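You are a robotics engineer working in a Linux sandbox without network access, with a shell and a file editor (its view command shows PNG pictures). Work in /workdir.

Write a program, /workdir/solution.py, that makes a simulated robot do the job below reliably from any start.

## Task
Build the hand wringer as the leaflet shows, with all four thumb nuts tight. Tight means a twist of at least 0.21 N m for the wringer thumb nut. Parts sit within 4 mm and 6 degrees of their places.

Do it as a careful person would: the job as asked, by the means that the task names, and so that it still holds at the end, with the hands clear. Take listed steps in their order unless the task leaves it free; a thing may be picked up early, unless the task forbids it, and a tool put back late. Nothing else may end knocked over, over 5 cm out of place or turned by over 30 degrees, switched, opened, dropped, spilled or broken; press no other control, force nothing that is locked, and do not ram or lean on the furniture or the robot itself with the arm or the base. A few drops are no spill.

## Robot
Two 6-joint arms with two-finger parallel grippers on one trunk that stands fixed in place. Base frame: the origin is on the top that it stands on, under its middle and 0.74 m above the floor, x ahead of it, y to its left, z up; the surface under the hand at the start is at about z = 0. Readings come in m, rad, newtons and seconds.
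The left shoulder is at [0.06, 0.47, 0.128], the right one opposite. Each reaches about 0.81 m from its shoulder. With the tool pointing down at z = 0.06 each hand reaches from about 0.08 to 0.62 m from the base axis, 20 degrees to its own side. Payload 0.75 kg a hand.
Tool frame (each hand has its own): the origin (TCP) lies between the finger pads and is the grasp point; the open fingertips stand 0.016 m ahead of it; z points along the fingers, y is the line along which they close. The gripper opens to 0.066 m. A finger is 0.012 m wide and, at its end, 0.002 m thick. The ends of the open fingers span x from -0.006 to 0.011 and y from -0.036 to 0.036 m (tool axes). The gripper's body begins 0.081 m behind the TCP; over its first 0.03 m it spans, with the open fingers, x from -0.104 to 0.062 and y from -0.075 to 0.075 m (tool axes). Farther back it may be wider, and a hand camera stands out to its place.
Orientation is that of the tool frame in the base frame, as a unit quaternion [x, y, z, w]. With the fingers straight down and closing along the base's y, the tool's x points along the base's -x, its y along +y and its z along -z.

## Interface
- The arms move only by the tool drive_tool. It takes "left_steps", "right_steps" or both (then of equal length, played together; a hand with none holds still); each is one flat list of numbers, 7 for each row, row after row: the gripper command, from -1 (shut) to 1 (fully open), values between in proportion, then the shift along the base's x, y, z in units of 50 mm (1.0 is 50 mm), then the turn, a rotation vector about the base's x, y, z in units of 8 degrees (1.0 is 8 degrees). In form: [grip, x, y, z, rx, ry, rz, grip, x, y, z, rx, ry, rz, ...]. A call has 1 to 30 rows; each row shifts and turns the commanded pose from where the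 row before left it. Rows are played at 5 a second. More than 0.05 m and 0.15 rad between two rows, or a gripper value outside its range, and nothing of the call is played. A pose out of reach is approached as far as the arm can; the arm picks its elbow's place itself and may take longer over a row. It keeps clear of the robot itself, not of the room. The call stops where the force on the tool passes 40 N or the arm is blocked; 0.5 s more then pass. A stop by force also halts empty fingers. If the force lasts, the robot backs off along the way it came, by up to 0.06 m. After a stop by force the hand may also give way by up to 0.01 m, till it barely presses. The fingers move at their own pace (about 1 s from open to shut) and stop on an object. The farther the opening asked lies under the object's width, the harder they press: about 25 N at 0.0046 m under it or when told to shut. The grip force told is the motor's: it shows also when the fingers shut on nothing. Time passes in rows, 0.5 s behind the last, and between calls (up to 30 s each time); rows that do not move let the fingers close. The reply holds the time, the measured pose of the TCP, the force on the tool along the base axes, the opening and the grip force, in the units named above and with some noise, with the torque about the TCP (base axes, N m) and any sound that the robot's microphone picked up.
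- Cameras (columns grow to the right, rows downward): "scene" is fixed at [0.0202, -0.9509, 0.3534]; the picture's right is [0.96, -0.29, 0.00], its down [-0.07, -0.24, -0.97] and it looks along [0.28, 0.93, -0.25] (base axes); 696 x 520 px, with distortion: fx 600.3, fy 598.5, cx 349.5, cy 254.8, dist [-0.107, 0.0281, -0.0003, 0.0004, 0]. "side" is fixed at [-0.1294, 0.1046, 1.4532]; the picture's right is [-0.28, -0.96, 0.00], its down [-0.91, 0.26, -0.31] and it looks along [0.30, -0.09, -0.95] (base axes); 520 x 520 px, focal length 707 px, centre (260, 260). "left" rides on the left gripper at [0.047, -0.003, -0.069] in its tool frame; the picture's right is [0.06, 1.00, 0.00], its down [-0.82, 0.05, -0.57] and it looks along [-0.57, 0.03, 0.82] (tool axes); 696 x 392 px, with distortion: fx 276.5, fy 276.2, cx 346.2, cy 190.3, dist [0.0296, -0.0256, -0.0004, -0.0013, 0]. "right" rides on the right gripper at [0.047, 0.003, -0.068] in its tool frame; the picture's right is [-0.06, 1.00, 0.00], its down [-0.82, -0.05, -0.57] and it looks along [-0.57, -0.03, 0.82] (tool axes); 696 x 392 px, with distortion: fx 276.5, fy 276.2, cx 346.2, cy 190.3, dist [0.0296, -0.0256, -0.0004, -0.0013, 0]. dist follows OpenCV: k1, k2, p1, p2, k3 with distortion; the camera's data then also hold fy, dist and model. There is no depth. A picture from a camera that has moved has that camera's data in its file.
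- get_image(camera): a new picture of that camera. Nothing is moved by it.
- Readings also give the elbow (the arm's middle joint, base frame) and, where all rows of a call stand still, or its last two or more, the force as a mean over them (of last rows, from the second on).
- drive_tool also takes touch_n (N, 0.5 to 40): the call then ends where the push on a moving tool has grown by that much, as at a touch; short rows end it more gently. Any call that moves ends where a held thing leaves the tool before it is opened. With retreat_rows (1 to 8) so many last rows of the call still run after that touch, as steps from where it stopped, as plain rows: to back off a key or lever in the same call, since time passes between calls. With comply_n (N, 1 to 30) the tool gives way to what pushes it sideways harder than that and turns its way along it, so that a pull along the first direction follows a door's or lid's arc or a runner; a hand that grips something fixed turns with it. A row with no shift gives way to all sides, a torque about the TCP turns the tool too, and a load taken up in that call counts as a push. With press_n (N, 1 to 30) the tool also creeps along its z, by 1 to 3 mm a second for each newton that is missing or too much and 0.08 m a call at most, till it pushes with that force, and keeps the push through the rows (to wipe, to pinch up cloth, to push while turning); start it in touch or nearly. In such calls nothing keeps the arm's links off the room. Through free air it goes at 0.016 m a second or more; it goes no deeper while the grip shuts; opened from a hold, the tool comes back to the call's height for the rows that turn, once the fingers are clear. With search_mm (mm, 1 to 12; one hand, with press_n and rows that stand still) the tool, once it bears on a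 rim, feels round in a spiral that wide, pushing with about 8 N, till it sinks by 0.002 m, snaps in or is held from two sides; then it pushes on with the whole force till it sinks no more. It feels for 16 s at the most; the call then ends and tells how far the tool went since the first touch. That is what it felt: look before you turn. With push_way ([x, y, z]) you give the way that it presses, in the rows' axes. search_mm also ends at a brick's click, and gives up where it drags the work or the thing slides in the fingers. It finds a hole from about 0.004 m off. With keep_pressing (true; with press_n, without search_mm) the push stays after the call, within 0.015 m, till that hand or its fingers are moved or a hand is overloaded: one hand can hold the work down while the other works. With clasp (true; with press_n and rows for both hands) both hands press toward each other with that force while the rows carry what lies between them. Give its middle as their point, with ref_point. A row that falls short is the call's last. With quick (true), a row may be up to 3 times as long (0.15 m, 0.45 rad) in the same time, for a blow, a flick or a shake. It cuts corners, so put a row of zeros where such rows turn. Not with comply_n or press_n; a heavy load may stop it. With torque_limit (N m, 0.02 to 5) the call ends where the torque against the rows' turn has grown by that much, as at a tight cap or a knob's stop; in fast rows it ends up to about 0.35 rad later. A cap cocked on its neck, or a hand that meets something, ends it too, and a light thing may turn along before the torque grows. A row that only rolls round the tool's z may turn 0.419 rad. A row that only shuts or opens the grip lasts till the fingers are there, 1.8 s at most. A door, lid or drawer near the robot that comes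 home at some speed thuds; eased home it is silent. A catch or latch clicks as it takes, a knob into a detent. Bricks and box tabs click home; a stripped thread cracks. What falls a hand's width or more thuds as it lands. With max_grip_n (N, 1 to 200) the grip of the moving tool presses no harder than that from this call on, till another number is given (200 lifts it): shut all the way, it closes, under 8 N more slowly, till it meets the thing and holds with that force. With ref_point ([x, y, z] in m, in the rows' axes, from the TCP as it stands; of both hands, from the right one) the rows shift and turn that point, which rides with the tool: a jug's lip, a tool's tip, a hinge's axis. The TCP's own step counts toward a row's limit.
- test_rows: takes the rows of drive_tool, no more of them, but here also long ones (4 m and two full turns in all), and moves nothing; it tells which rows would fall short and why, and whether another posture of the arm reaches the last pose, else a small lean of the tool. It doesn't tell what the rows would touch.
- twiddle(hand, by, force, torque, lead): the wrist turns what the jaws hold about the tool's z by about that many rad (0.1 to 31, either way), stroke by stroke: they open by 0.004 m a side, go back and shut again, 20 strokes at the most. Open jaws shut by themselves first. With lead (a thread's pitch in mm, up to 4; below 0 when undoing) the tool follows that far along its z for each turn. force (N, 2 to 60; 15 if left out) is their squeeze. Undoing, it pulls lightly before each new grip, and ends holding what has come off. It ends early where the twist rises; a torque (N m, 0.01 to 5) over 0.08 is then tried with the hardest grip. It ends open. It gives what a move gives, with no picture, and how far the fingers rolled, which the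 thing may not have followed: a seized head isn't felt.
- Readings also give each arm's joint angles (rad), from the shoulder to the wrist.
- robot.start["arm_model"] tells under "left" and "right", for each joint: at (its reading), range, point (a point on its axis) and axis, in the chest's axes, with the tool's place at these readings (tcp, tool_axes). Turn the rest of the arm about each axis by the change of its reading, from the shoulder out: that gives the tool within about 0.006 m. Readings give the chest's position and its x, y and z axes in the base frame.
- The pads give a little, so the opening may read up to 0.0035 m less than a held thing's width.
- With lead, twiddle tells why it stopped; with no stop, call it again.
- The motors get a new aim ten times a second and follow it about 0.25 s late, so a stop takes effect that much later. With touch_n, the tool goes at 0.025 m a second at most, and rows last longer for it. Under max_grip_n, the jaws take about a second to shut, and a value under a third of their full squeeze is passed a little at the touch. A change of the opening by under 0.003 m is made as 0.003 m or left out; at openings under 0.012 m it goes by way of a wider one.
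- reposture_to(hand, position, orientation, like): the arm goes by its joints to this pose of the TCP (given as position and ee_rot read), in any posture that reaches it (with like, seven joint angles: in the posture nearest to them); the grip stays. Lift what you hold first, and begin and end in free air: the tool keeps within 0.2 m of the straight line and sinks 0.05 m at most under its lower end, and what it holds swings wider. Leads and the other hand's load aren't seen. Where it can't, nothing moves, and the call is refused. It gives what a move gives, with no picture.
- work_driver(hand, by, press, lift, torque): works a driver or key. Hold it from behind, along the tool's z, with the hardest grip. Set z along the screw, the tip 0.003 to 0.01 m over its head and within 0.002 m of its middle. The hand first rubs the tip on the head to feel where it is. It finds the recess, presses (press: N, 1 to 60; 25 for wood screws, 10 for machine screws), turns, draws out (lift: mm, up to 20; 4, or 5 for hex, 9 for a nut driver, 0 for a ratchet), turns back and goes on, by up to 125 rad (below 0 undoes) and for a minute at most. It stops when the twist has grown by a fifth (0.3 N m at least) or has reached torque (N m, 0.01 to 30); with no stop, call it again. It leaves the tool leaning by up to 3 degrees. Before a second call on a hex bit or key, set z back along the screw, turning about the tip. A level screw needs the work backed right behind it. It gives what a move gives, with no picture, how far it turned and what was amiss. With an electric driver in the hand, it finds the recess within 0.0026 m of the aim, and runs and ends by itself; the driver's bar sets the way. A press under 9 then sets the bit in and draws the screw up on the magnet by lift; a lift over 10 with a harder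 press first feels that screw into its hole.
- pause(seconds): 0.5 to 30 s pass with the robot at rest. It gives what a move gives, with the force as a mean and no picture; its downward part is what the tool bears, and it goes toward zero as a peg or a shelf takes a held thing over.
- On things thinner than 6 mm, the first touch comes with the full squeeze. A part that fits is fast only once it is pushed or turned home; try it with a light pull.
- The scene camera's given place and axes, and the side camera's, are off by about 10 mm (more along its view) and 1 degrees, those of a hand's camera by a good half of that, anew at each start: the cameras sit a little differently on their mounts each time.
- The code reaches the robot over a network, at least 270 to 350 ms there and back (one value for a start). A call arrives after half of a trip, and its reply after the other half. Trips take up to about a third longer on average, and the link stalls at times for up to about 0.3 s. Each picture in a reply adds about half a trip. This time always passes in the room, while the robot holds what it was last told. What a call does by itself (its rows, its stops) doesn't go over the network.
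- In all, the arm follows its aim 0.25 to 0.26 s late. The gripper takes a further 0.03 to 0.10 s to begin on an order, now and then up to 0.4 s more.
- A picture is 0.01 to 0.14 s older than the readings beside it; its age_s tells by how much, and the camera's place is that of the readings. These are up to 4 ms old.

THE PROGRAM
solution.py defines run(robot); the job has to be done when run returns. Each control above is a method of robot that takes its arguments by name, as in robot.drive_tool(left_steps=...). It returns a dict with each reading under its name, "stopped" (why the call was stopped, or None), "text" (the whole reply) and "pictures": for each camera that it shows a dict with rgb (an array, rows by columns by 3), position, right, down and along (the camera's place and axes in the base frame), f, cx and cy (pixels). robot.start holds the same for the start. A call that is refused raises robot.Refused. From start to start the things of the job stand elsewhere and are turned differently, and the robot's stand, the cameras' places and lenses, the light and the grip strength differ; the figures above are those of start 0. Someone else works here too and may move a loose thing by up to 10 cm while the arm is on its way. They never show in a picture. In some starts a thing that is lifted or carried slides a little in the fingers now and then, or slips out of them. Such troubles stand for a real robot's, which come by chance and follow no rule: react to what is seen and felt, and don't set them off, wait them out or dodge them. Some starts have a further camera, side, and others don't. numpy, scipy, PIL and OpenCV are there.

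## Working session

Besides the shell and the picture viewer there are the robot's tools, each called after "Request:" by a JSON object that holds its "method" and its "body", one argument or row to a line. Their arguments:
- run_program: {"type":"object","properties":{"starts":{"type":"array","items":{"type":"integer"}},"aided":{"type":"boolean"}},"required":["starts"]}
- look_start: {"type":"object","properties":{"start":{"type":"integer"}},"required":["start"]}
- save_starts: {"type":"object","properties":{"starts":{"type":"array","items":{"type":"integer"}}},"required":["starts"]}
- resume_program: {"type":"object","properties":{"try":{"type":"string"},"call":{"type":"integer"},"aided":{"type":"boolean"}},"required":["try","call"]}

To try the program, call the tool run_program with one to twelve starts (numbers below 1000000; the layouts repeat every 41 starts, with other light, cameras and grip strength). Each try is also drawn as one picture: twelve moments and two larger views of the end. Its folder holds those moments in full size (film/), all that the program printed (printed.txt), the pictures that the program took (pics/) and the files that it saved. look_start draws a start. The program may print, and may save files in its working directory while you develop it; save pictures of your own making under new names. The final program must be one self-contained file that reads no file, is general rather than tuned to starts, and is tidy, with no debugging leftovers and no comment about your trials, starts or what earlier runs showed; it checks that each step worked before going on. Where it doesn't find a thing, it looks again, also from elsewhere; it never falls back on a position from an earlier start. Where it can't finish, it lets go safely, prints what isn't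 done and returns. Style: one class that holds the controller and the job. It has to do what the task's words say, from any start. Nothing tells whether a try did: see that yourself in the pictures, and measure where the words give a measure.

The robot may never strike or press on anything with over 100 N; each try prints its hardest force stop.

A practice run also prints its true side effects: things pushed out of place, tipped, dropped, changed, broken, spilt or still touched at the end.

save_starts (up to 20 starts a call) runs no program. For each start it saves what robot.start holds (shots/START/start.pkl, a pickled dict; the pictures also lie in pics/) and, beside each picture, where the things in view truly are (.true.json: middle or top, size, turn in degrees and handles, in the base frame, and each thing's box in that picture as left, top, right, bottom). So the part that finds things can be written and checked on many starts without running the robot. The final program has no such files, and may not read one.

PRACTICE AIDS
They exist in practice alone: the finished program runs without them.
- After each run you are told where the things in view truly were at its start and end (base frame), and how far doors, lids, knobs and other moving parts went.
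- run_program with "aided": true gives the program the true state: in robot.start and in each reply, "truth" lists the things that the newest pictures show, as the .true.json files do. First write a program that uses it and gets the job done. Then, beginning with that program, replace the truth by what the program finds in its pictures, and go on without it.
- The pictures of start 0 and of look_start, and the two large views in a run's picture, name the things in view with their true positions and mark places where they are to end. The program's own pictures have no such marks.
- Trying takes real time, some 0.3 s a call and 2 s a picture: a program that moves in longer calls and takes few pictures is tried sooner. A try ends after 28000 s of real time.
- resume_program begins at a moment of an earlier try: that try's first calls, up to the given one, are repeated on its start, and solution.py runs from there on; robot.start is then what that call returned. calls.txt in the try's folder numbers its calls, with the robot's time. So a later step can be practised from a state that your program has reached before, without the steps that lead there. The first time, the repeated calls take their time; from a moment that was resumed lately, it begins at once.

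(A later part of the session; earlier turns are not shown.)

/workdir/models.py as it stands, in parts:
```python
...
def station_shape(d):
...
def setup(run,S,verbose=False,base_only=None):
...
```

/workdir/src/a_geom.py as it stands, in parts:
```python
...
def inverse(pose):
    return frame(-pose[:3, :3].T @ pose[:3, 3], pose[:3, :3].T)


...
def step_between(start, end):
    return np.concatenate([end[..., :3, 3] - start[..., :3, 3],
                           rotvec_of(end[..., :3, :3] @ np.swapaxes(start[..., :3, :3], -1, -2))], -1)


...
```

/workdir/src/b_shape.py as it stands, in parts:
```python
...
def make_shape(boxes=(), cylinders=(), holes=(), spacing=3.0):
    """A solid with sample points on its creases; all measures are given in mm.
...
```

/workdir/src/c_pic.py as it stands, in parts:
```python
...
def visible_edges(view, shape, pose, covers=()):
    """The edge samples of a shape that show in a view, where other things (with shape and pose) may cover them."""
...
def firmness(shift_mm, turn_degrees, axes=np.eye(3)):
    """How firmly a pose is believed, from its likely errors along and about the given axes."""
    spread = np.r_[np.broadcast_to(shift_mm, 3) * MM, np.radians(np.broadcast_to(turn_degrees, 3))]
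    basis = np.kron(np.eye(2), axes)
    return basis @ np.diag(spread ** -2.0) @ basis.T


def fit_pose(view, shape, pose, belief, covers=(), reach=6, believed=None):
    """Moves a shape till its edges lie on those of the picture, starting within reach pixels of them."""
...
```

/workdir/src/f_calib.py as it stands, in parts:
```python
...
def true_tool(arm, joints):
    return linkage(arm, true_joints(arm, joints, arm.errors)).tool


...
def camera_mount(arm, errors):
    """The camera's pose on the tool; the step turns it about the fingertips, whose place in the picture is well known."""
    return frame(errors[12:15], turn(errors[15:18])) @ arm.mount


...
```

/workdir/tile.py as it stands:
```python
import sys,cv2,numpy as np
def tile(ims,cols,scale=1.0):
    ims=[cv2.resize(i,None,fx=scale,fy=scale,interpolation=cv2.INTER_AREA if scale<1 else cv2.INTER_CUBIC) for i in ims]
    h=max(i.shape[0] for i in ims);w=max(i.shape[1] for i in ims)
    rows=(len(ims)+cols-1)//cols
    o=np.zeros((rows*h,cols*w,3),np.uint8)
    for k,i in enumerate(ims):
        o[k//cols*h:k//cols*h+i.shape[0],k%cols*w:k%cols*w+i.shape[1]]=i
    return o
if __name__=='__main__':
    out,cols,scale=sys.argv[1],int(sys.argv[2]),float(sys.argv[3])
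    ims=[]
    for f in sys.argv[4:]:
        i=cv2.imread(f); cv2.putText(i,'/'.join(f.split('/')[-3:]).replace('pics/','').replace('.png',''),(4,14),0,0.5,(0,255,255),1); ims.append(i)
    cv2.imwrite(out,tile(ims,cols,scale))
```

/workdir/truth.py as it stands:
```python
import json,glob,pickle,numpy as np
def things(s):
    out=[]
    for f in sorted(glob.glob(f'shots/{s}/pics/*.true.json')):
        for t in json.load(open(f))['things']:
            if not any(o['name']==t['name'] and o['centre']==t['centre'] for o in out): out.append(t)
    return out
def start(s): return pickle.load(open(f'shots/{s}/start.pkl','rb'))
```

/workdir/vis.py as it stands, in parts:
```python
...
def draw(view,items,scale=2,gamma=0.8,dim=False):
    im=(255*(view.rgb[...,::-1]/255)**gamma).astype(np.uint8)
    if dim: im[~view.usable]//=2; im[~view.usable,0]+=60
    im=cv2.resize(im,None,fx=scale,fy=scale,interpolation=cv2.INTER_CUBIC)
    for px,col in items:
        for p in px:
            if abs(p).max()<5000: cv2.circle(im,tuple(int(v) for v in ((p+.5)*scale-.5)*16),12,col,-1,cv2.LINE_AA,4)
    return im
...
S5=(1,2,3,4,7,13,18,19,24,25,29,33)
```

View /workdir/v/a.png

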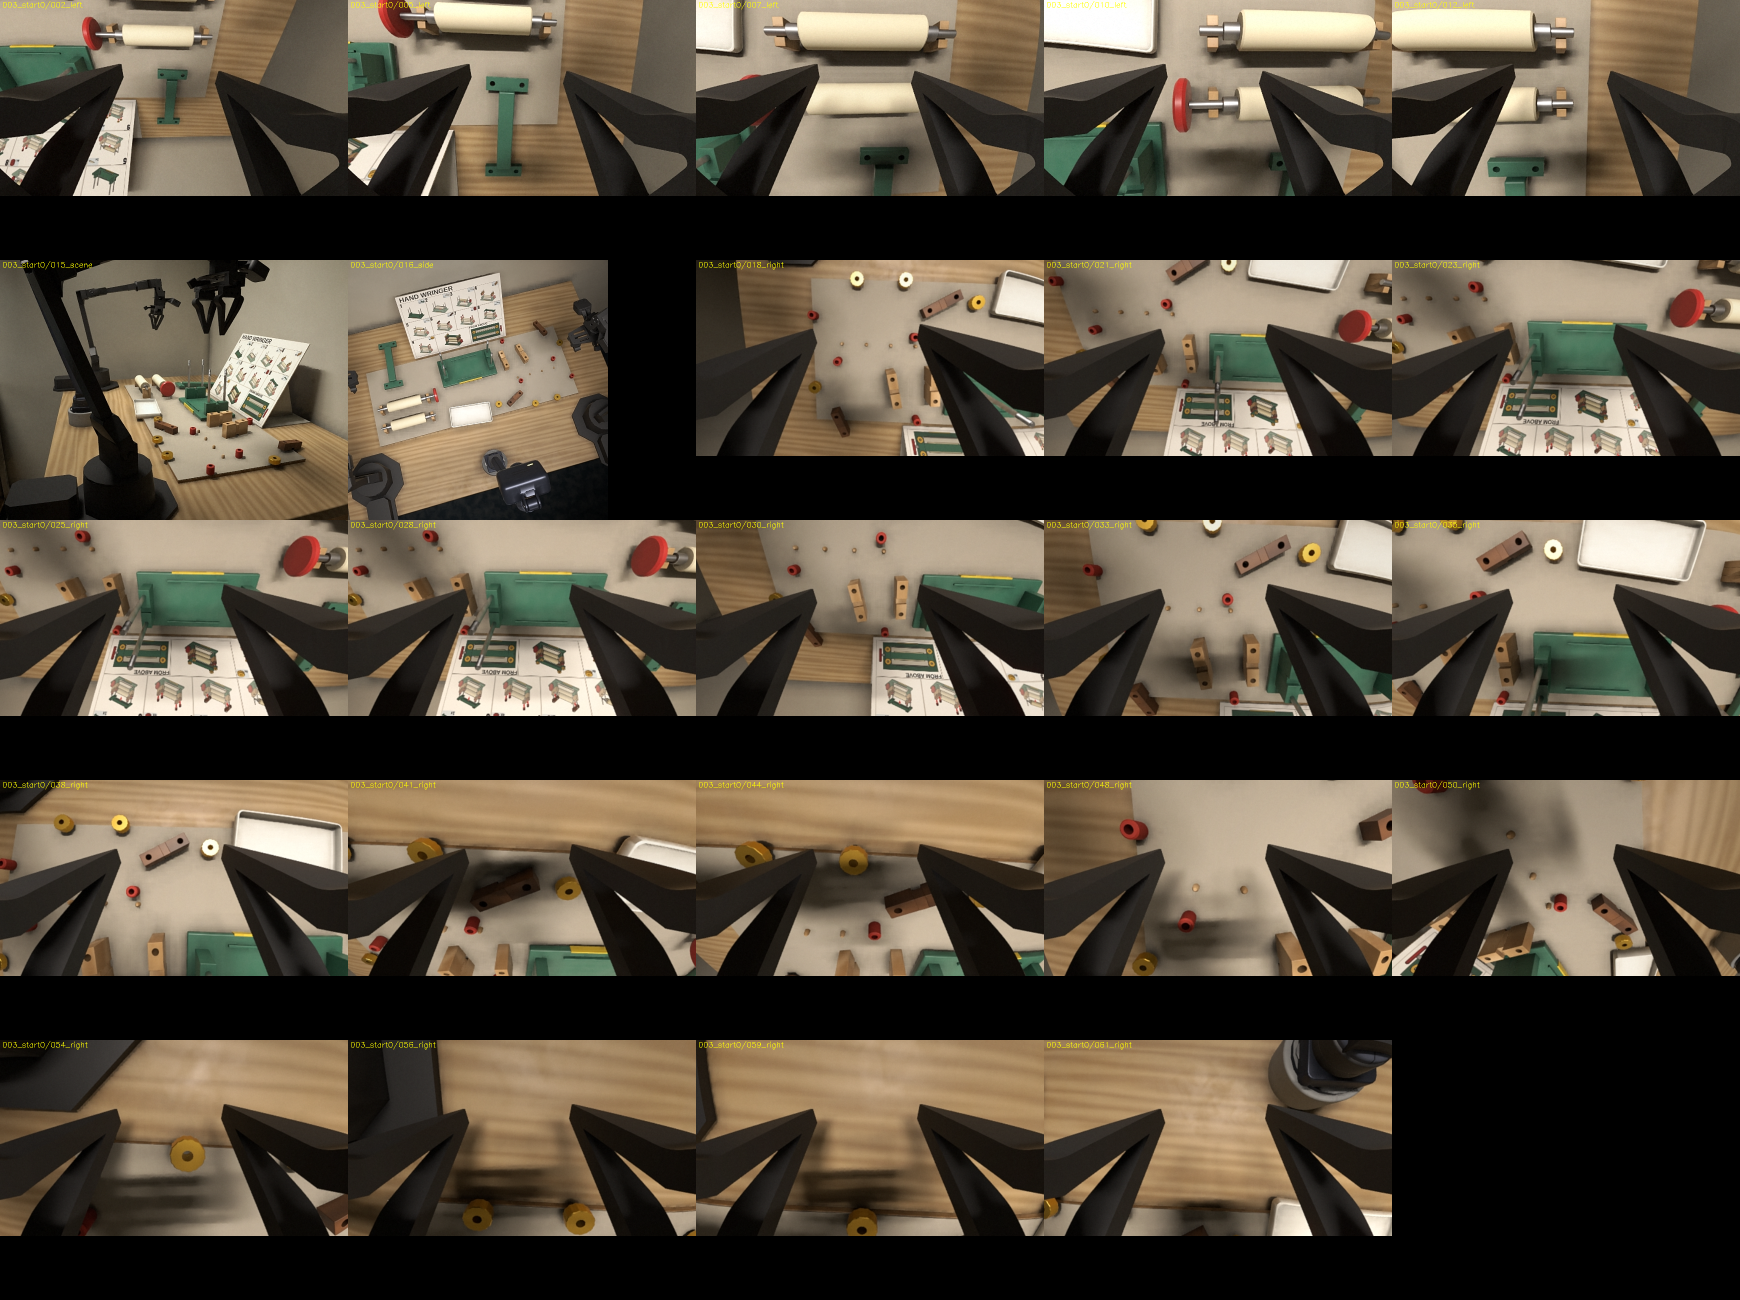

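```bash
cd /workdir; cat crop.py; python - <<'E'
import cv2
a=cv2.imread('runs/003_start0/pics/016_side.png')[20:210,85:325]
b=cv2.imread('runs/003_start0/pics/015_scene.png')[140:330,420:640]
c=cv2.imread('runs/003_start0/pics/025_right.png')[230:392,170:520][::-1,::-1]
from tile import tile
import numpy as np
top=np.hstack([cv2.resize(i,None,fx=3.4,fy=3.4,interpolation=cv2.INTER_CUBIC) for i in (a,b)])
c=cv2.resize(c,None,fx=4,fy=4,interpolation=cv2.INTER_CUBIC)
cv2.imwrite('v/a.png',tile([top,c],1))
E
```

```text
import sys,cv2,numpy as np
from tile import tile
# out cols scale  file:x0,y0,x1,y1 ...
ims=[]
for a in sys.argv[4:]:
    f,b=a.split(':');x0,y0,x1,y1=map(int,b.split(','))
    i=cv2.imread(f)[y0:y1,x0:x1]
    i=(255*(i/255.)**0.75).astype(np.uint8)
    ims.append(i)
cv2.imwrite(sys.argv[1],tile(ims,int(sys.argv[2]),float(sys.argv[3])))
```

View /workdir/v/a.png

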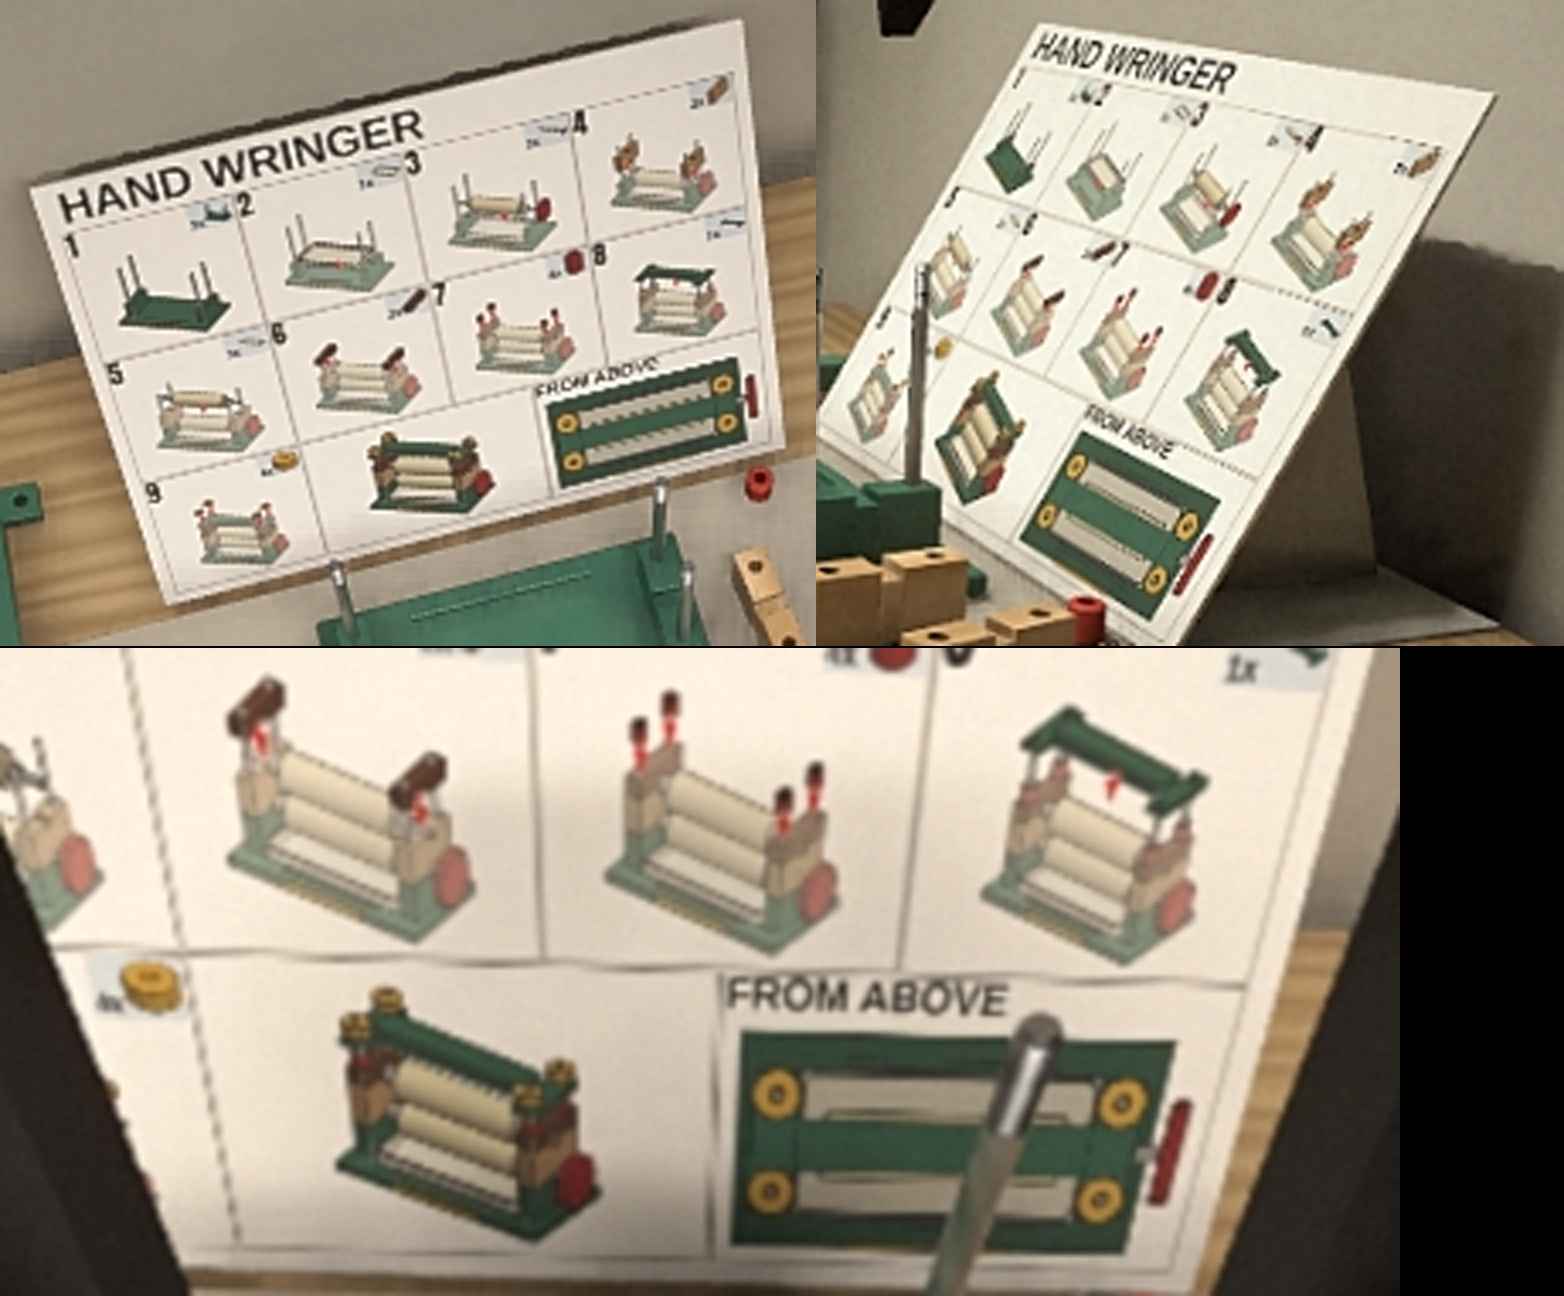

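```bash
cd /workdir; cat u3.py | head -60; python - <<'E'
from vis import *
from truth import *
st=start(0)
for h in('left','right'):
    m=st['arm_model'][h]; P=np.array(m['point']); T=np.array(m['tool_axes'])
    print(h,(np.array(m['tcp'])-P[5])@T.T*1e3, m['range'])
E
```

```text
from models import *
import vis,time
vis.ERROR_SPREAD[12:15]=.005
S=station_shape(dB); d=dict(dB,m0=-240,m1=100,m2=-430,m3=430); obs=[]; keep=[]
for run in ['004_start8']+['005_start%d'%s for s in (1,2,4,7,13,18,25)]:
    st,V,arms,B,sights=setup(run,S); 
    def resid(scale):
        ss=[Record(**{**vars(x),'seen':frame(x.seen[:3,3]*scale,x.seen[:3,:3])}) for x in sights]
        b=calibrate(list(arms.values()),ss,B)
        r=[x.root@step_between(inverse(true_tool(x.arm,x.joints)@camera_mount(x.arm,x.arm.errors))@b,x.seen) for x in ss]
        return np.sum(np.square(r))+sum(((A.errors/vis.ERROR_SPREAD)**2).sum() for A in arms.values()),b
    c=[resid(k)[0] for k in (.98,1,1.02)]; best=1-.02*(c[2]-c[0])/2/(c[0]-2*c[1]+c[2]); ch,b=resid(best)
    print(run,len(sights),'scale %.4f chi %.0f'%(best,ch),b[:3,3],*[(A.errors[12:15]*1e3).round(1) for A in arms.values()],*[np.degrees(A.errors[15:]).round(1) for A in arms.values()],*[np.degrees(A.errors[7:11]).round(2) for A in arms.values()])
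    resid(1)
    for v in V[::2]: v.rgb=v.rgb.astype(np.float32); obs.append(Record(view=v,pose=B,believed=B,belief=firmness(1.5,.3),covers=()))
    del V,sights
free=[k for k in d if k!='ry']
d=dimfit(station_shape,d,free,obs,rounds=((10,4),(8,3),(5,2),(4,1.5),(3,1),(3,.7),(3,.7),(3,.7)),sig=10)
left [  0.026  -0.034 199.667] [[-3.05433, 3.05433], [-1.81514, 1.22173], [0.0, 0.0], [0.03491, 3.10669], [-3.05433, 3.05433], [-1.8326, 2.19911], [-3.05433, 3.05433]]
right [  0.104   0.019 199.732] [[-3.05433, 3.05433], [-1.81514, 1.22173], [0.0, 0.0], [0.03491, 3.10669], [-3.05433, 3.05433], [-1.8326, 2.19911], [-3.05433, 3.05433]]
```

```bash
cd /workdir; sed -i 's/FINGER_OUTLINE = .*/FINGER_OUTLINE = np.array([(16.2, 18.0, -20), (9.7, 0, 16), (-0.7, 0, 16), (-13.6, 3.5, -20)]) * MM/' src/e_fingers.py
cat >> models.py <<'E'
dB=dict(px=60,py=121.3,pz=14.6,st=3.8,sy=50.2,s0=5.5,s1=14.7,ry=98.4,bx=39.8,nx=5.8,by=9.9,bz=55.8,nz=50.2,lx=46.1,lw=1.2,ly=59.8,lz=17.2,rx=28,rr=3.9,tz0=145.3,tz1=165,tz2=166.4,tr=2.95)
def block_shape(d):
    D=Record(**d); top=D.h-D.nt if 'nt' in d else D.h
    b=[(-D.l,-D.nx,-D.w,D.w,-D.h,D.h),(D.nx,D.l,-D.w,D.w,-D.h,D.h),(-D.nx,D.nx,-D.w,D.w,-D.h+D.nb,top)]
    return make_shape(b,[],[((s*D.hx,0,t*D.h),2,D.hr) for s in(-1,1) for t in(-1,1)])
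dT=dict(l=40,w=10,h=20.5,nx=5.8,nt=5.5,nb=5.5,hx=28,hr=4.75)
dS=dict(l=40,w=10,h=10,nx=5.8,nb=5.5,hx=28,hr=4.75)
def buffer_shape(d):
    D=Record(**d); return make_shape([],[((0,0,0),2,D.r,2*D.h)],[((0,0,t*D.h),2,D.hr) for t in(-1,1)],spacing=2.5)
dU=dict(r=9,h=10,hr=4.75)
def nut_shape(d):
    D=Record(**d); return make_shape([],[((0,0,D.h-D.t/2),2,D.r,D.t),((0,0,-D.t/2),2,D.ur,2*D.h-D.t)],[((0,0,t*D.h),2,D.hr) for t in(-1,1)],spacing=2.5)
dN=dict(r=13.6,h=7.5,t=10.5,ur=8,hr=4.3)
def yoke_shape(d):
    D=Record(**d)
    b=[(-D.x,D.x,*sorted((s*D.yi,s*D.yo)),-10,D.ez) for s in(-1,1)]+[(-D.bw,D.bw,-D.bl,D.bl,D.b0,D.b1)]
    return make_shape(b,[],[((s*D.hx,t*D.hy,z),2,D.hr) for s in(-1,1) for t in(-1,1) for z in(-10,D.ez)],spacing=4)
dY=dict(x=40,yi=87,yo=111,ez=2,bw=14,bl=90,b0=-9,b1=10,hx=28,hy=98.4,hr=4.75)
def pan_shape(d):
    D=Record(**d)
    b=[(-D.x,D.x,-D.y,D.y,-8.5,D.f)]
    for s in(-1,1): b+=[(*sorted((s*D.x,s*(D.x-D.w))),-D.y,D.y,D.f,D.t),(-D.x+D.w,D.x-D.w,*sorted((s*D.y,s*(D.y-D.w))),D.f,D.t)]
    return make_shape(b,spacing=4)
dP=dict(x=42.5,y=86,f=-6.5,w=3,t=8.5)
def roller_shape(d):
    D=Record(**d); c=[((0,0,0),1,D.r,2*D.l),((0,0,0),1,D.cr,2*D.cl),((0,(D.j1-D.j0)/2,0),1,D.jr,D.j0+D.j1)]
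    if 'wr' in d: c+=[((0,-(D.w0+D.w1)/2,0),1,D.wr,D.w1-D.w0)]
    return make_shape([],c,spacing=4)
dR=dict(r=20,l=75,cr=9,cl=87,jr=5,j0=112,j1=112)
dD=dict(r=20,l=75,cr=9,cl=87,jr=5,j0=132,j1=112,wr=31,w0=128,w1=138)
KIND={'drip pan':(pan_shape,dP),'drive roller':(roller_shape,dD),'pressure roller':(roller_shape,dR),'tall bearing block':(block_shape,dT),'short bearing block':(block_shape,dS),'wringer yoke':(yoke_shape,dY),'rubber buffer':(buffer_shape,dU),'wringer thumb nut':(nut_shape,dN)}
E
cat > u4.py <<'E'
from models import *
from truth import *
import time
S=station_shape(dB)
import collections
sz=collections.defaultdict(set)
for s in range(40):
    for t in things(s): sz[t['name']].add(tuple(t['size']))
print(dict(sz))
for run in ['003_start0','004_start8']+['005_start%d'%s for s in S5]:
    t0=time.time()
    st,V,arms,B,sights=setup(run,S)
    r=[x.root@step_between(inverse(true_tool(x.arm,x.joints)@camera_mount(x.arm,x.arm.errors))@B,x.seen) for x in sights]
    print(run,len(V),len(sights),'chi %.1f'%np.mean(np.square(r)),B[:3,3]*1e3,*[(A.errors[12:15]*1e3).round(1) for A in arms.values()],*[np.degrees(A.errors[:6]).round(1) for A in arms.values()],'%.0fs'%(time.time()-t0))
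    for v in V: v.rgb=v.rgb.astype(np.float16); v.field=None; del v.field
    pickle.dump((V,arms,B),open('cache_%s.pkl'%run,'wb'))
E
python u4.py; mkdir -p cache; mv cache_*.pkl cache/
```

```text
{'drip pan': {(0.172, 0.085, 0.017)}, 'drive roller': {(0.25, 0.062, 0.062)}, 'pressure roller': {(0.224, 0.04, 0.04)}, 'tall bearing block': {(0.02, 0.08, 0.041)}, 'short bearing block': {(0.02, 0.08, 0.02)}, 'wringer yoke': {(0.222, 0.08, 0.02)}, 'rubber buffer': {(0.018, 0.018, 0.02)}, 'wringer thumb nut': {(0.028, 0.028, 0.015)}}Traceback (most recent call last):
  File "/workdir/u4.py", line 12, in <module>
    st,V,arms,B,sights=setup(run,S)
                       ~~~~~^^^^^^^
  File "/workdir/models.py", line 49, in setup
    A=arms[h]=make_arm(st,h); A.errors=np.zeros(18); A.stated=inverse(toolpose(st,h))@make_view(st['pictures'][h]).pose
              ~~~~~~~~^^^^^^
  File "/workdir/src/d_arm.py", line 5, in make_arm
    model = start['arm_model'][hand]
            ~~~~~^^^^^^^^^^^^^
TypeError: string indices must be integers, not 'str'
mv: cannot stat 'cache_*.pkl': No such file or directory
```

```bash
cd /workdir; python - <<'E'
import pickle
L=pickle.load(open('runs/003_start0/log.pkl','rb'))
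for e in L[:6]: print([type(x).__name__ if not isinstance(x,str) else x for x in e])
E
head -40 runs/003_start0/solution.py
```

```text
['move', 'left', 'ndarray', 'ndarray', 'dict']
['pic', 'left', 'dict']
['move', 'left', 'ndarray', 'ndarray', 'dict']
['pic', 'left', 'dict']
['move', 'left', 'ndarray', 'ndarray', 'dict']
['pic', 'left', 'dict']
import numpy as np, pickle, os, time, sys
from scipy.spatial.transform import Rotation as Rot
DOWN=np.diag([-1.,1.,-1.])
def ori(yaw=0,pitch=0,roll=0):
    return Rot.from_euler('z',yaw,degrees=True).as_matrix()@Rot.from_euler('y',pitch,degrees=True).as_matrix()@Rot.from_euler('x',roll,degrees=True).as_matrix()@DOWN
class C:
    def __init__(s,robot):
        s.r=robot; s.last=robot.start; s.log=[]
        s.cmd={h:s.pose(h) for h in('left','right')}; s.g={'left':1,'right':1}
    def pose(s,h): return np.array(s.last[h+'_position']),Rot.from_quat(s.last[h+'_ee_rot']).as_matrix()
    def go(s,h,p,R,hold=2,step=0.03,**k):
        p=np.array(p,float);p0,R0=s.cmd[h]
        d=p-p0;w=Rot.from_matrix(R@R0.T).as_rotvec()
        n=int(max(1,np.ceil(np.linalg.norm(d)/step),np.ceil(np.linalg.norm(w)/0.13)))
        rows=[[s.g[h],*(d/n/0.05),*(np.degrees(w)/n/8)]]*n+[[s.g[h],0,0,0,0,0,0]]*hold
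        while rows:
            t=time.time()
            s.last=s.r.drive_tool(**{h+'_steps':[float(x) for r in rows[:30] for x in r]},**k); rows=rows[30:]
        s.cmd[h]=(p,R); pm,Rm=s.pose(h)
        print(h,'t',s.last['t'],'wall %.1f'%(time.time()-t),'n',n,'err',np.round((pm-p)*1e3,1),np.round(np.degrees(Rot.from_matrix(Rm@R.T).as_rotvec()),1),'F',s.last[h+'_force'],s.last['stopped'],list(s.last['pictures']))
        s.log.append(('move',h,p,R,{k:v for k,v in s.last.items() if k!='pictures'}))
    def pic(s,c):
        t=time.time()
        r=s.r.get_image(camera=c); s.log.append(('pic',c,r)); print('pic',c,'wall %.1f'%(time.time()-t),r.get('t'))
        return r
def run(robot):
    print(os.getcwd(),os.listdir('.'),os.cpu_count(),[m for m in dir(robot) if m[0]!='_'])
    c=C(robot)
    c.go('left',[.3,.3,.28],ori(0)); print(c.last['text'])
    r=c.pic('left'); print(r['text'],r.keys())
    c.go('left',[.42,.33,.2],ori(0,25)); c.pic('left')
    c.go('left',[.30,.28,.14],ori(0,25)); c.pic('left')
    c.go('left',[.30,.18,.12],ori(0,25)); c.pic('left')
    c.go('left',[.30,.38,.12],ori(0,25)); c.pic('left')
    c.go('left',[.35,.45,.28],ori(0))
    c.pic('scene');c.pic('side')
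    c.go('right',[.3,-.3,.25],ori(0,25)); c.pic('right')
    c.go('right',[.3,-.1,.25],ori(0,10)); c.pic('right')
    c.go('right',[.35,0,.22],ori(0,10)); c.pic('right')
    c.go('right',[.42,0,.25],ori(0,-15)); c.pic('right')
```

```bash
cd /workdir; sed -i "s/\['003_start0','004_start8'\]/['004_start8']/; s/print(dict(sz))//; s#'cache_%s.pkl'#'cache/%s.pkl'#" u4.py; mkdir -p cache; python u4.py; df -h /workdir | tail -1
```

```text
004_start8 56 48 chi 5.2 [420.677  -1.049   9.   ] [0.9 0.  0.5] [ 0.9 -0.1  3.3] [-0.1 -1.4  0.7 -0.9 -1.   1.3] [-0.4 -1.1  2.2  0.  -0.2  0.1] 17s
005_start1 26 22 chi 1.3 [427.865   0.15    9.   ] [-1.   0.3 -0.3] [ 0.3 -1.  -0.1] [ 1.2  0.6 -0.  -2.3 -0.1  1.7] [ 0.9  0.7 -0.1 -2.4 -1.5 -3.4] 10s
005_start2 25 18 chi 1.7 [428.073  45.131   9.   ] [0.1 0.4 0. ] [-0.3  0.1 -0. ] [ 0.6  0.3 -0.6 -2.8 -1.6 -0.1] [-0.6 -1.7  0.4  1.5 -1.9 -3.2] 9s
005_start3 25 21 chi 0.4 [417.065  -0.992   9.   ] [-0.7  0.5  0.1] [-0.4 -0.7 -0.2] [ 0.2  0.6 -0.1 -0.9  2.2  0.4] [-0.6 -0.5  1.3  1.4  1.5 -5.1] 11s
005_start4 25 22 chi 2.8 [425.478 -51.122   9.   ] [ 0.3  0.5 -0.1] [-1.3 -0.6  0.1] [ 1.  -0.9  0.4 -3.5 -1.8  1.8] [-0.6  1.2 -0.6  0.2  1.2  2.7] 10s
005_start7 27 16 chi 1.1 [419.783  -1.793   9.   ] [ 0.2  0.2 -0.1] [-0.8 -1.   0.2] [-0.7  0.5 -0.1  1.5  0.3 -1.3] [ 0.  -0.3  2.7 -1.6 -1.8  0.9] 9s
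005_start13 27 21 chi 0.5 [423.66    0.412   9.   ] [0.3 1.  0.1] [-1.  -0.4 -0. ] [ 0.4  0.2 -0.1 -0.9  0.  -4.4] [-0.9  0.4 -0.3  1.8  0.2 -1.5] 10s
005_start18 25 23 chi 0.5 [427.671  -4.985   9.   ] [-0.1  1.6 -0.1] [-1.1  0.1 -0.3] [ 0.   0.5 -0.4 -1.9 -2.6 -1.8] [-0.9 -0.3  0.4  0.4  0.3  2.5] 10s
005_start19 26 13 chi 3.7 [426.706   3.708   9.   ] [ 0.1 -0.1  0.2] [ 0.1  0.1 -0.1] [ 1.1 -0.2  2.5  1.6 -1.1 -1.8] [ 0.2  0.7 -1.1  0.2 -0.6 -0.5] 7s
005_start24 27 9 chi 2.0 [433.575  -9.583   9.   ] [-0.2 -1.  -0.2] [ 0.7  2.3 -0.3] [ 0.3  2.1 -2.2 -1.7 -0.7 -3.6] [-1.5 -0.8 -2.9 -1.5  1.5 -6.9] 7s
005_start25 27 24 chi 1.6 [427.088 -56.339   9.   ] [-0.5 -0.3 -0.2] [ 0.2 -0.8 -0.3] [ 0.1  1.  -0.6 -1.8 -1.7 -2.9] [-0.4  0.2 -0.1 -1.   0.7 -5.2] 11s
005_start29 26 23 chi 0.8 [427.831  -1.448   9.   ] [-1.1  1.4 -0.2] [-0.8 -0.8 -0. ] [ 0.5  1.2 -1.  -1.1  0.6 -0.8] [-1.2 -0.1 -0.1  2.3 -0.6 -0.9] 11s
005_start33 26 17 chi 5.2 [428.995   1.165   9.   ] [-1.1  0.2 -0. ] [-1.3  1.2 -0.2] [ 1.1  1.  -0.8 -1.4  1.4 -0.1] [-0.9 -1.5  1.1  2.1 -1.1  1.2] 9s
/dev/vda        252G  3.0G   79G   4% /
```

```bash
cd /workdir; cat > u5.py <<'E'
from models import *
import sys
S=station_shape(dB)
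for run in sys.argv[1:]:
    V,arms,B=pickle.load(open('cache/%s.pkl'%run,'rb')); ims=[]
    for h,A in arms.items(): print(h,'mount-stated',step_between(A.stated,A.mount)[:3]*1e3, A.errors[6:12]*1e3, np.degrees(A.errors[15:]))
    for k,v in enumerate(V):
        v.rgb=v.rgb.astype(np.float32)
        f=fit_pose(v,S,B,firmness(4,.7),reach=8); d=step_between(B,f.pose)
        print(k,v.hand[0],'%.2f %.2f'%(f.support,f.share),(d[:3]*1e3).round(1),np.degrees(d[3:]).round(1),end=' | ' if k%2==0 else '\n')
        im=draw(v,[(visible_edges(v,S,B).pixels,(0,255,0))],1,dim=True); cv2.putText(im,str(k),(5,25),0,1,(0,255,255),2); ims.append(im)
    cv2.imwrite('v/a.png',tile(ims[:20],4,.65))
E
python u5.py 004_start8 005_start24
```

```text
left mount-stated [-6.132  3.184  9.923] [ 0.     1.676 -0.01   4.358 -1.334 -0.   ] [ 0.242 -0.183  0.05 ]
right mount-stated [-1.6   -0.168  3.693] [-0.     0.487 -5.419 10.812 20.637  0.   ] [-0.11  -0.609  0.004]
0 l 0.54 0.98 [-1.8 -0.8  0.2] [0.1 0.1 0.1] | 1 l 0.56 0.96 [-0.7 -0.   0.8] [ 0.1 -0.   0.1]
2 l 0.54 0.94 [-0.4 -0.3  0.2] [ 0.1 -0.   0. ] | 3 l 0.57 1.00 [-1.  -0.9  0.5] [ 0.1 -0.   0. ]
4 l 0.56 0.90 [-0.1 -0.7  0. ] [0.1 0.1 0. ] | 5 l 0.59 0.48 [1.  0.4 0.3] [ 0.1 -0.2 -0.1]
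6 l 0.57 0.62 [ 0.3  0.  -0.1] [ 0.2 -0.4 -0.1] | 7 l 0.51 0.73 [-0.2  0.3 -0.4] [ 0.1 -0.1 -0.1]
8 l 0.59 0.64 [0.1 0.3 0. ] [0.  0.4 0.1] | 9 l 0.60 0.58 [0.2 0.3 0.5] [ 0.2 -0.1  0.2]
10 l 0.60 0.10 [ 0.5 -0.2 -0.8] [0.1 0.  0.1] | 11 l 0.55 0.06 [1.4 0.4 0. ] [ 0.1 -0.   0.1]
12 l 0.59 0.87 [ 0.4  0.1 -0.6] [-0.1  0.2 -0.1] | 13 l 0.62 0.72 [ 0.3  0.3 -0.1] [-0.   0.2 -0.1]
14 l 0.65 0.53 [0.5 0.7 0.3] [0.1 0.1 0.1] | 15 l 0.56 0.42 [-0.   0.7  0.1] [0.2 0.  0. ]
16 l 0.58 0.69 [ 0.4  0.  -0.4] [0.1 0.2 0. ] | 17 l 0.62 0.19 [-0.1 -1.4 -1.3] [-0.  -0.2  0.1]
18 l 0.56 0.44 [-0.5 -0.6  0.2] [ 0.4 -0.3  0. ] | 19 l 0.54 0.56 [-0.4 -1.8  0.7] [-0.  -0.3  0.2]
20 l 0.49 0.63 [ 1.3 -0.8 -1.2] [ 0.1 -0.8  0.1] | 21 l 0.60 0.71 [ 0.3 -0.1  0.1] [-0.  0. -0.]
22 l 0.60 0.55 [ 0.3 -0.2  0.3] [-0.1  0.   0. ] | 23 l 0.61 0.39 [ 0.4 -0.2 -0. ] [-0.1  0.   0.1]
24 l 0.62 0.18 [ 0.8  1.  -0.8] [ 0.  -0.3  0.1] | 25 l 0.58 0.03 [ 0.4 -0.1  0.2] [ 0. -0.  0.]
26 l 0.60 0.69 [ 0.4 -0.2  0.2] [-0.1  0.   0. ] | 27 l 0.57 0.29 [-1.7 -2.1  0.1] [-0.  -0.7  0.3]
28 r 0.62 0.74 [-2.7 -0.9  1.6] [1.2 0.8 0.3] | 29 r 0.51 0.74 [-1.3 -2.   3.1] [ 0.2 -0.1  0.1]
30 r 0.53 0.95 [-0.5 -0.2  2.1] [-0.1  0.6  0.1] | 31 r 0.65 1.00 [-0.7 -0.7  3.1] [1.3 0.8 0.2]
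32 r 0.53 0.93 [-0.1 -1.6  3. ] [0.1 0.5 0.2] | 33 r 0.65 0.53 [ 0.4 -4.   1.6] [0.6 0.8 0.3]
34 r 0.49 0.58 [-0.  -1.1  0.9] [-0.3 -0.2  0. ] | 35 r 0.50 0.72 [-1.1 -1.7 -0.7] [-0.5  0.5 -0.3]
36 r 0.56 0.68 [ 0.  -2.9 -2.3] [-0.8  0.6 -0.5] | 37 r 0.71 0.57 [ 0.8 -2.8 -1.8] [ 0.9  0.2 -0.1]
38 r 0.32 0.12 [ 0.7  0.8 -0.1] [ 0.1 -0.3 -0. ] | 39 r 0.30 0.07 [ 0.8 -0.6  0.7] [ 0.1  0.  -0. ]
40 r 0.50 0.81 [-1.1  0.3 -2. ] [-0.1  1.4 -0.1] | 41 r 0.44 0.70 [-1.6  0.8 -0.6] [0.6 1.2 0.5]
42 r 0.48 0.50 [-0.6  1.7  1.7] [ 0.4 -1.  -0.3] | 43 r 0.47 0.40 [-1.3 -0.1  1.8] [0.4 0.  0.1]
44 r 0.55 0.69 [-0.9 -2.  -3.9] [-0.8  0.7 -0.2] | 45 r 0.47 0.15 [-2.8 -0.9  0. ] [0.  0.5 0.4]
46 r 0.45 0.43 [-1.6 -2.1 -0.1] [-0.3  0.2  0.5] | 47 r 0.53 0.54 [-0.3 -1.2  0.2] [0.2 0.1 0.1]
48 r 0.58 0.54 [-0.1  0.5 -1.6] [1.1 0.2 0.7] | 49 r 0.59 0.62 [ 0.8 -1.6 -1.1] [-0.5  0.1 -0.5]
50 r 0.58 0.52 [ 1.2 -1.8 -1.4] [-0.7 -0.1 -0.6] | 51 r 0.57 0.38 [ 0.3 -0.3  0.1] [-0.1  0.5 -0.3]
52 r 0.66 0.19 [ 0.9 -0.2 -1.1] [ 0.4  0.  -0.1] | 53 r 0.70 0.07 [ 0.3 -3.6 -0.8] [ 0.  -0.  -0.1]
54 r 0.59 0.59 [ 0.7 -1.6 -0.7] [-0.1  0.2 -0.4] | 55 r 0.71 0.36 [-3.7  2.6  0.3] [0.7 0.5 0.2]
left mount-stated [-2.539  3.041  3.806] [ 0.    -2.508  0.547  5.673 26.925 -0.   ] [ 0.012  0.035 -0.111]
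right mount-stated [ 1.054  1.98  -4.388] [-0.     8.763 -1.356  1.43  14.493 -0.   ] [ 0.059 -0.313 -0.145]
0 l 0.10 0.04 [-1.   0.1 -0.5] [-0. -0. -0.] | 1 r 0.00 0.00 [0. 0. 0.] [0. 0. 0.]
2 l 0.21 0.35 [-0.5  1.2 -0.9] [0.  0.1 0. ] | 3 r 0.29 0.27 [-2.2 -0.6 -0.9] [ 0.1  0.4 -0.2]
4 l 0.44 0.13 [-0.1  0.2  0.4] [-0.1  0.1 -0.1] | 5 r 0.45 0.21 [-0.3  1.6  2.7] [-0.   0.2 -0.1]
6 l 0.00 0.00 [0. 0. 0.] [0. 0. 0.] | 7 r 0.66 0.02 [-3.4 -1.3 -1.9] [ 0.2  0.  -0.2]
8 l 0.37 0.24 [0.5 1.1 0.9] [-0.1 -0.2  0.1] | 9 r 0.63 0.70 [-2.6  0.2 -0.6] [-0.6  0.5 -0. ]
10 l 0.25 0.36 [-0.3  1.2  0.3] [ 0.  -0.1  0.2] | 11 r 0.61 0.71 [-1.4  1.7 -0.2] [-0.3  0.3 -0.1]
12 l 0.30 0.17 [0.3 1.5 0.5] [-0.  -0.1 -0.1] | 13 r 0.62 1.00 [ 0.5  0.1 -0.1] [ 0.1 -0.   0.1]
14 l 0.26 0.32 [-0.6  2.1  1.2] [-0.1 -0.1  0.1] | 15 r 0.49 0.74 [-0.1  0.4 -2.6] [0.2 0.1 0. ]
16 l 0.26 0.33 [-1.5  1.  -0.6] [ 0.2  0.4 -0.3] | 17 r 0.37 0.48 [1.5 1.2 2. ] [-0.1 -0.3 -0.4]
18 l 0.56 0.72 [ 1.6 -0.1  0.3] [-0.1 -0.1  0. ] | 19 r 0.44 0.27 [ 0.1 -0.3  1.9] [ 0.1  0.  -0.3]
20 l 0.60 1.00 [-0.4  0.4  0.1] [ 0.   0.  -0.1] | 21 l 0.59 0.74 [-0.5  0.3 -0.6] [-0.3 -0.1 -0.1]
22 l 0.66 0.54 [ 0.5  1.8 -1.6] [-0.2 -0.1 -0.1] | 23 r 0.00 0.00 [0. 0. 0.] [0. 0. 0.]
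24 r 0.00 0.00 [0. 0. 0.] [0. 0. 0.] | 25 r 0.00 0.00 [0. 0. 0.] [0. 0. 0.]
26 r 0.38 0.30 [1.4 0.3 0. ] [ 0.3  0.1 -0.4] | 
```

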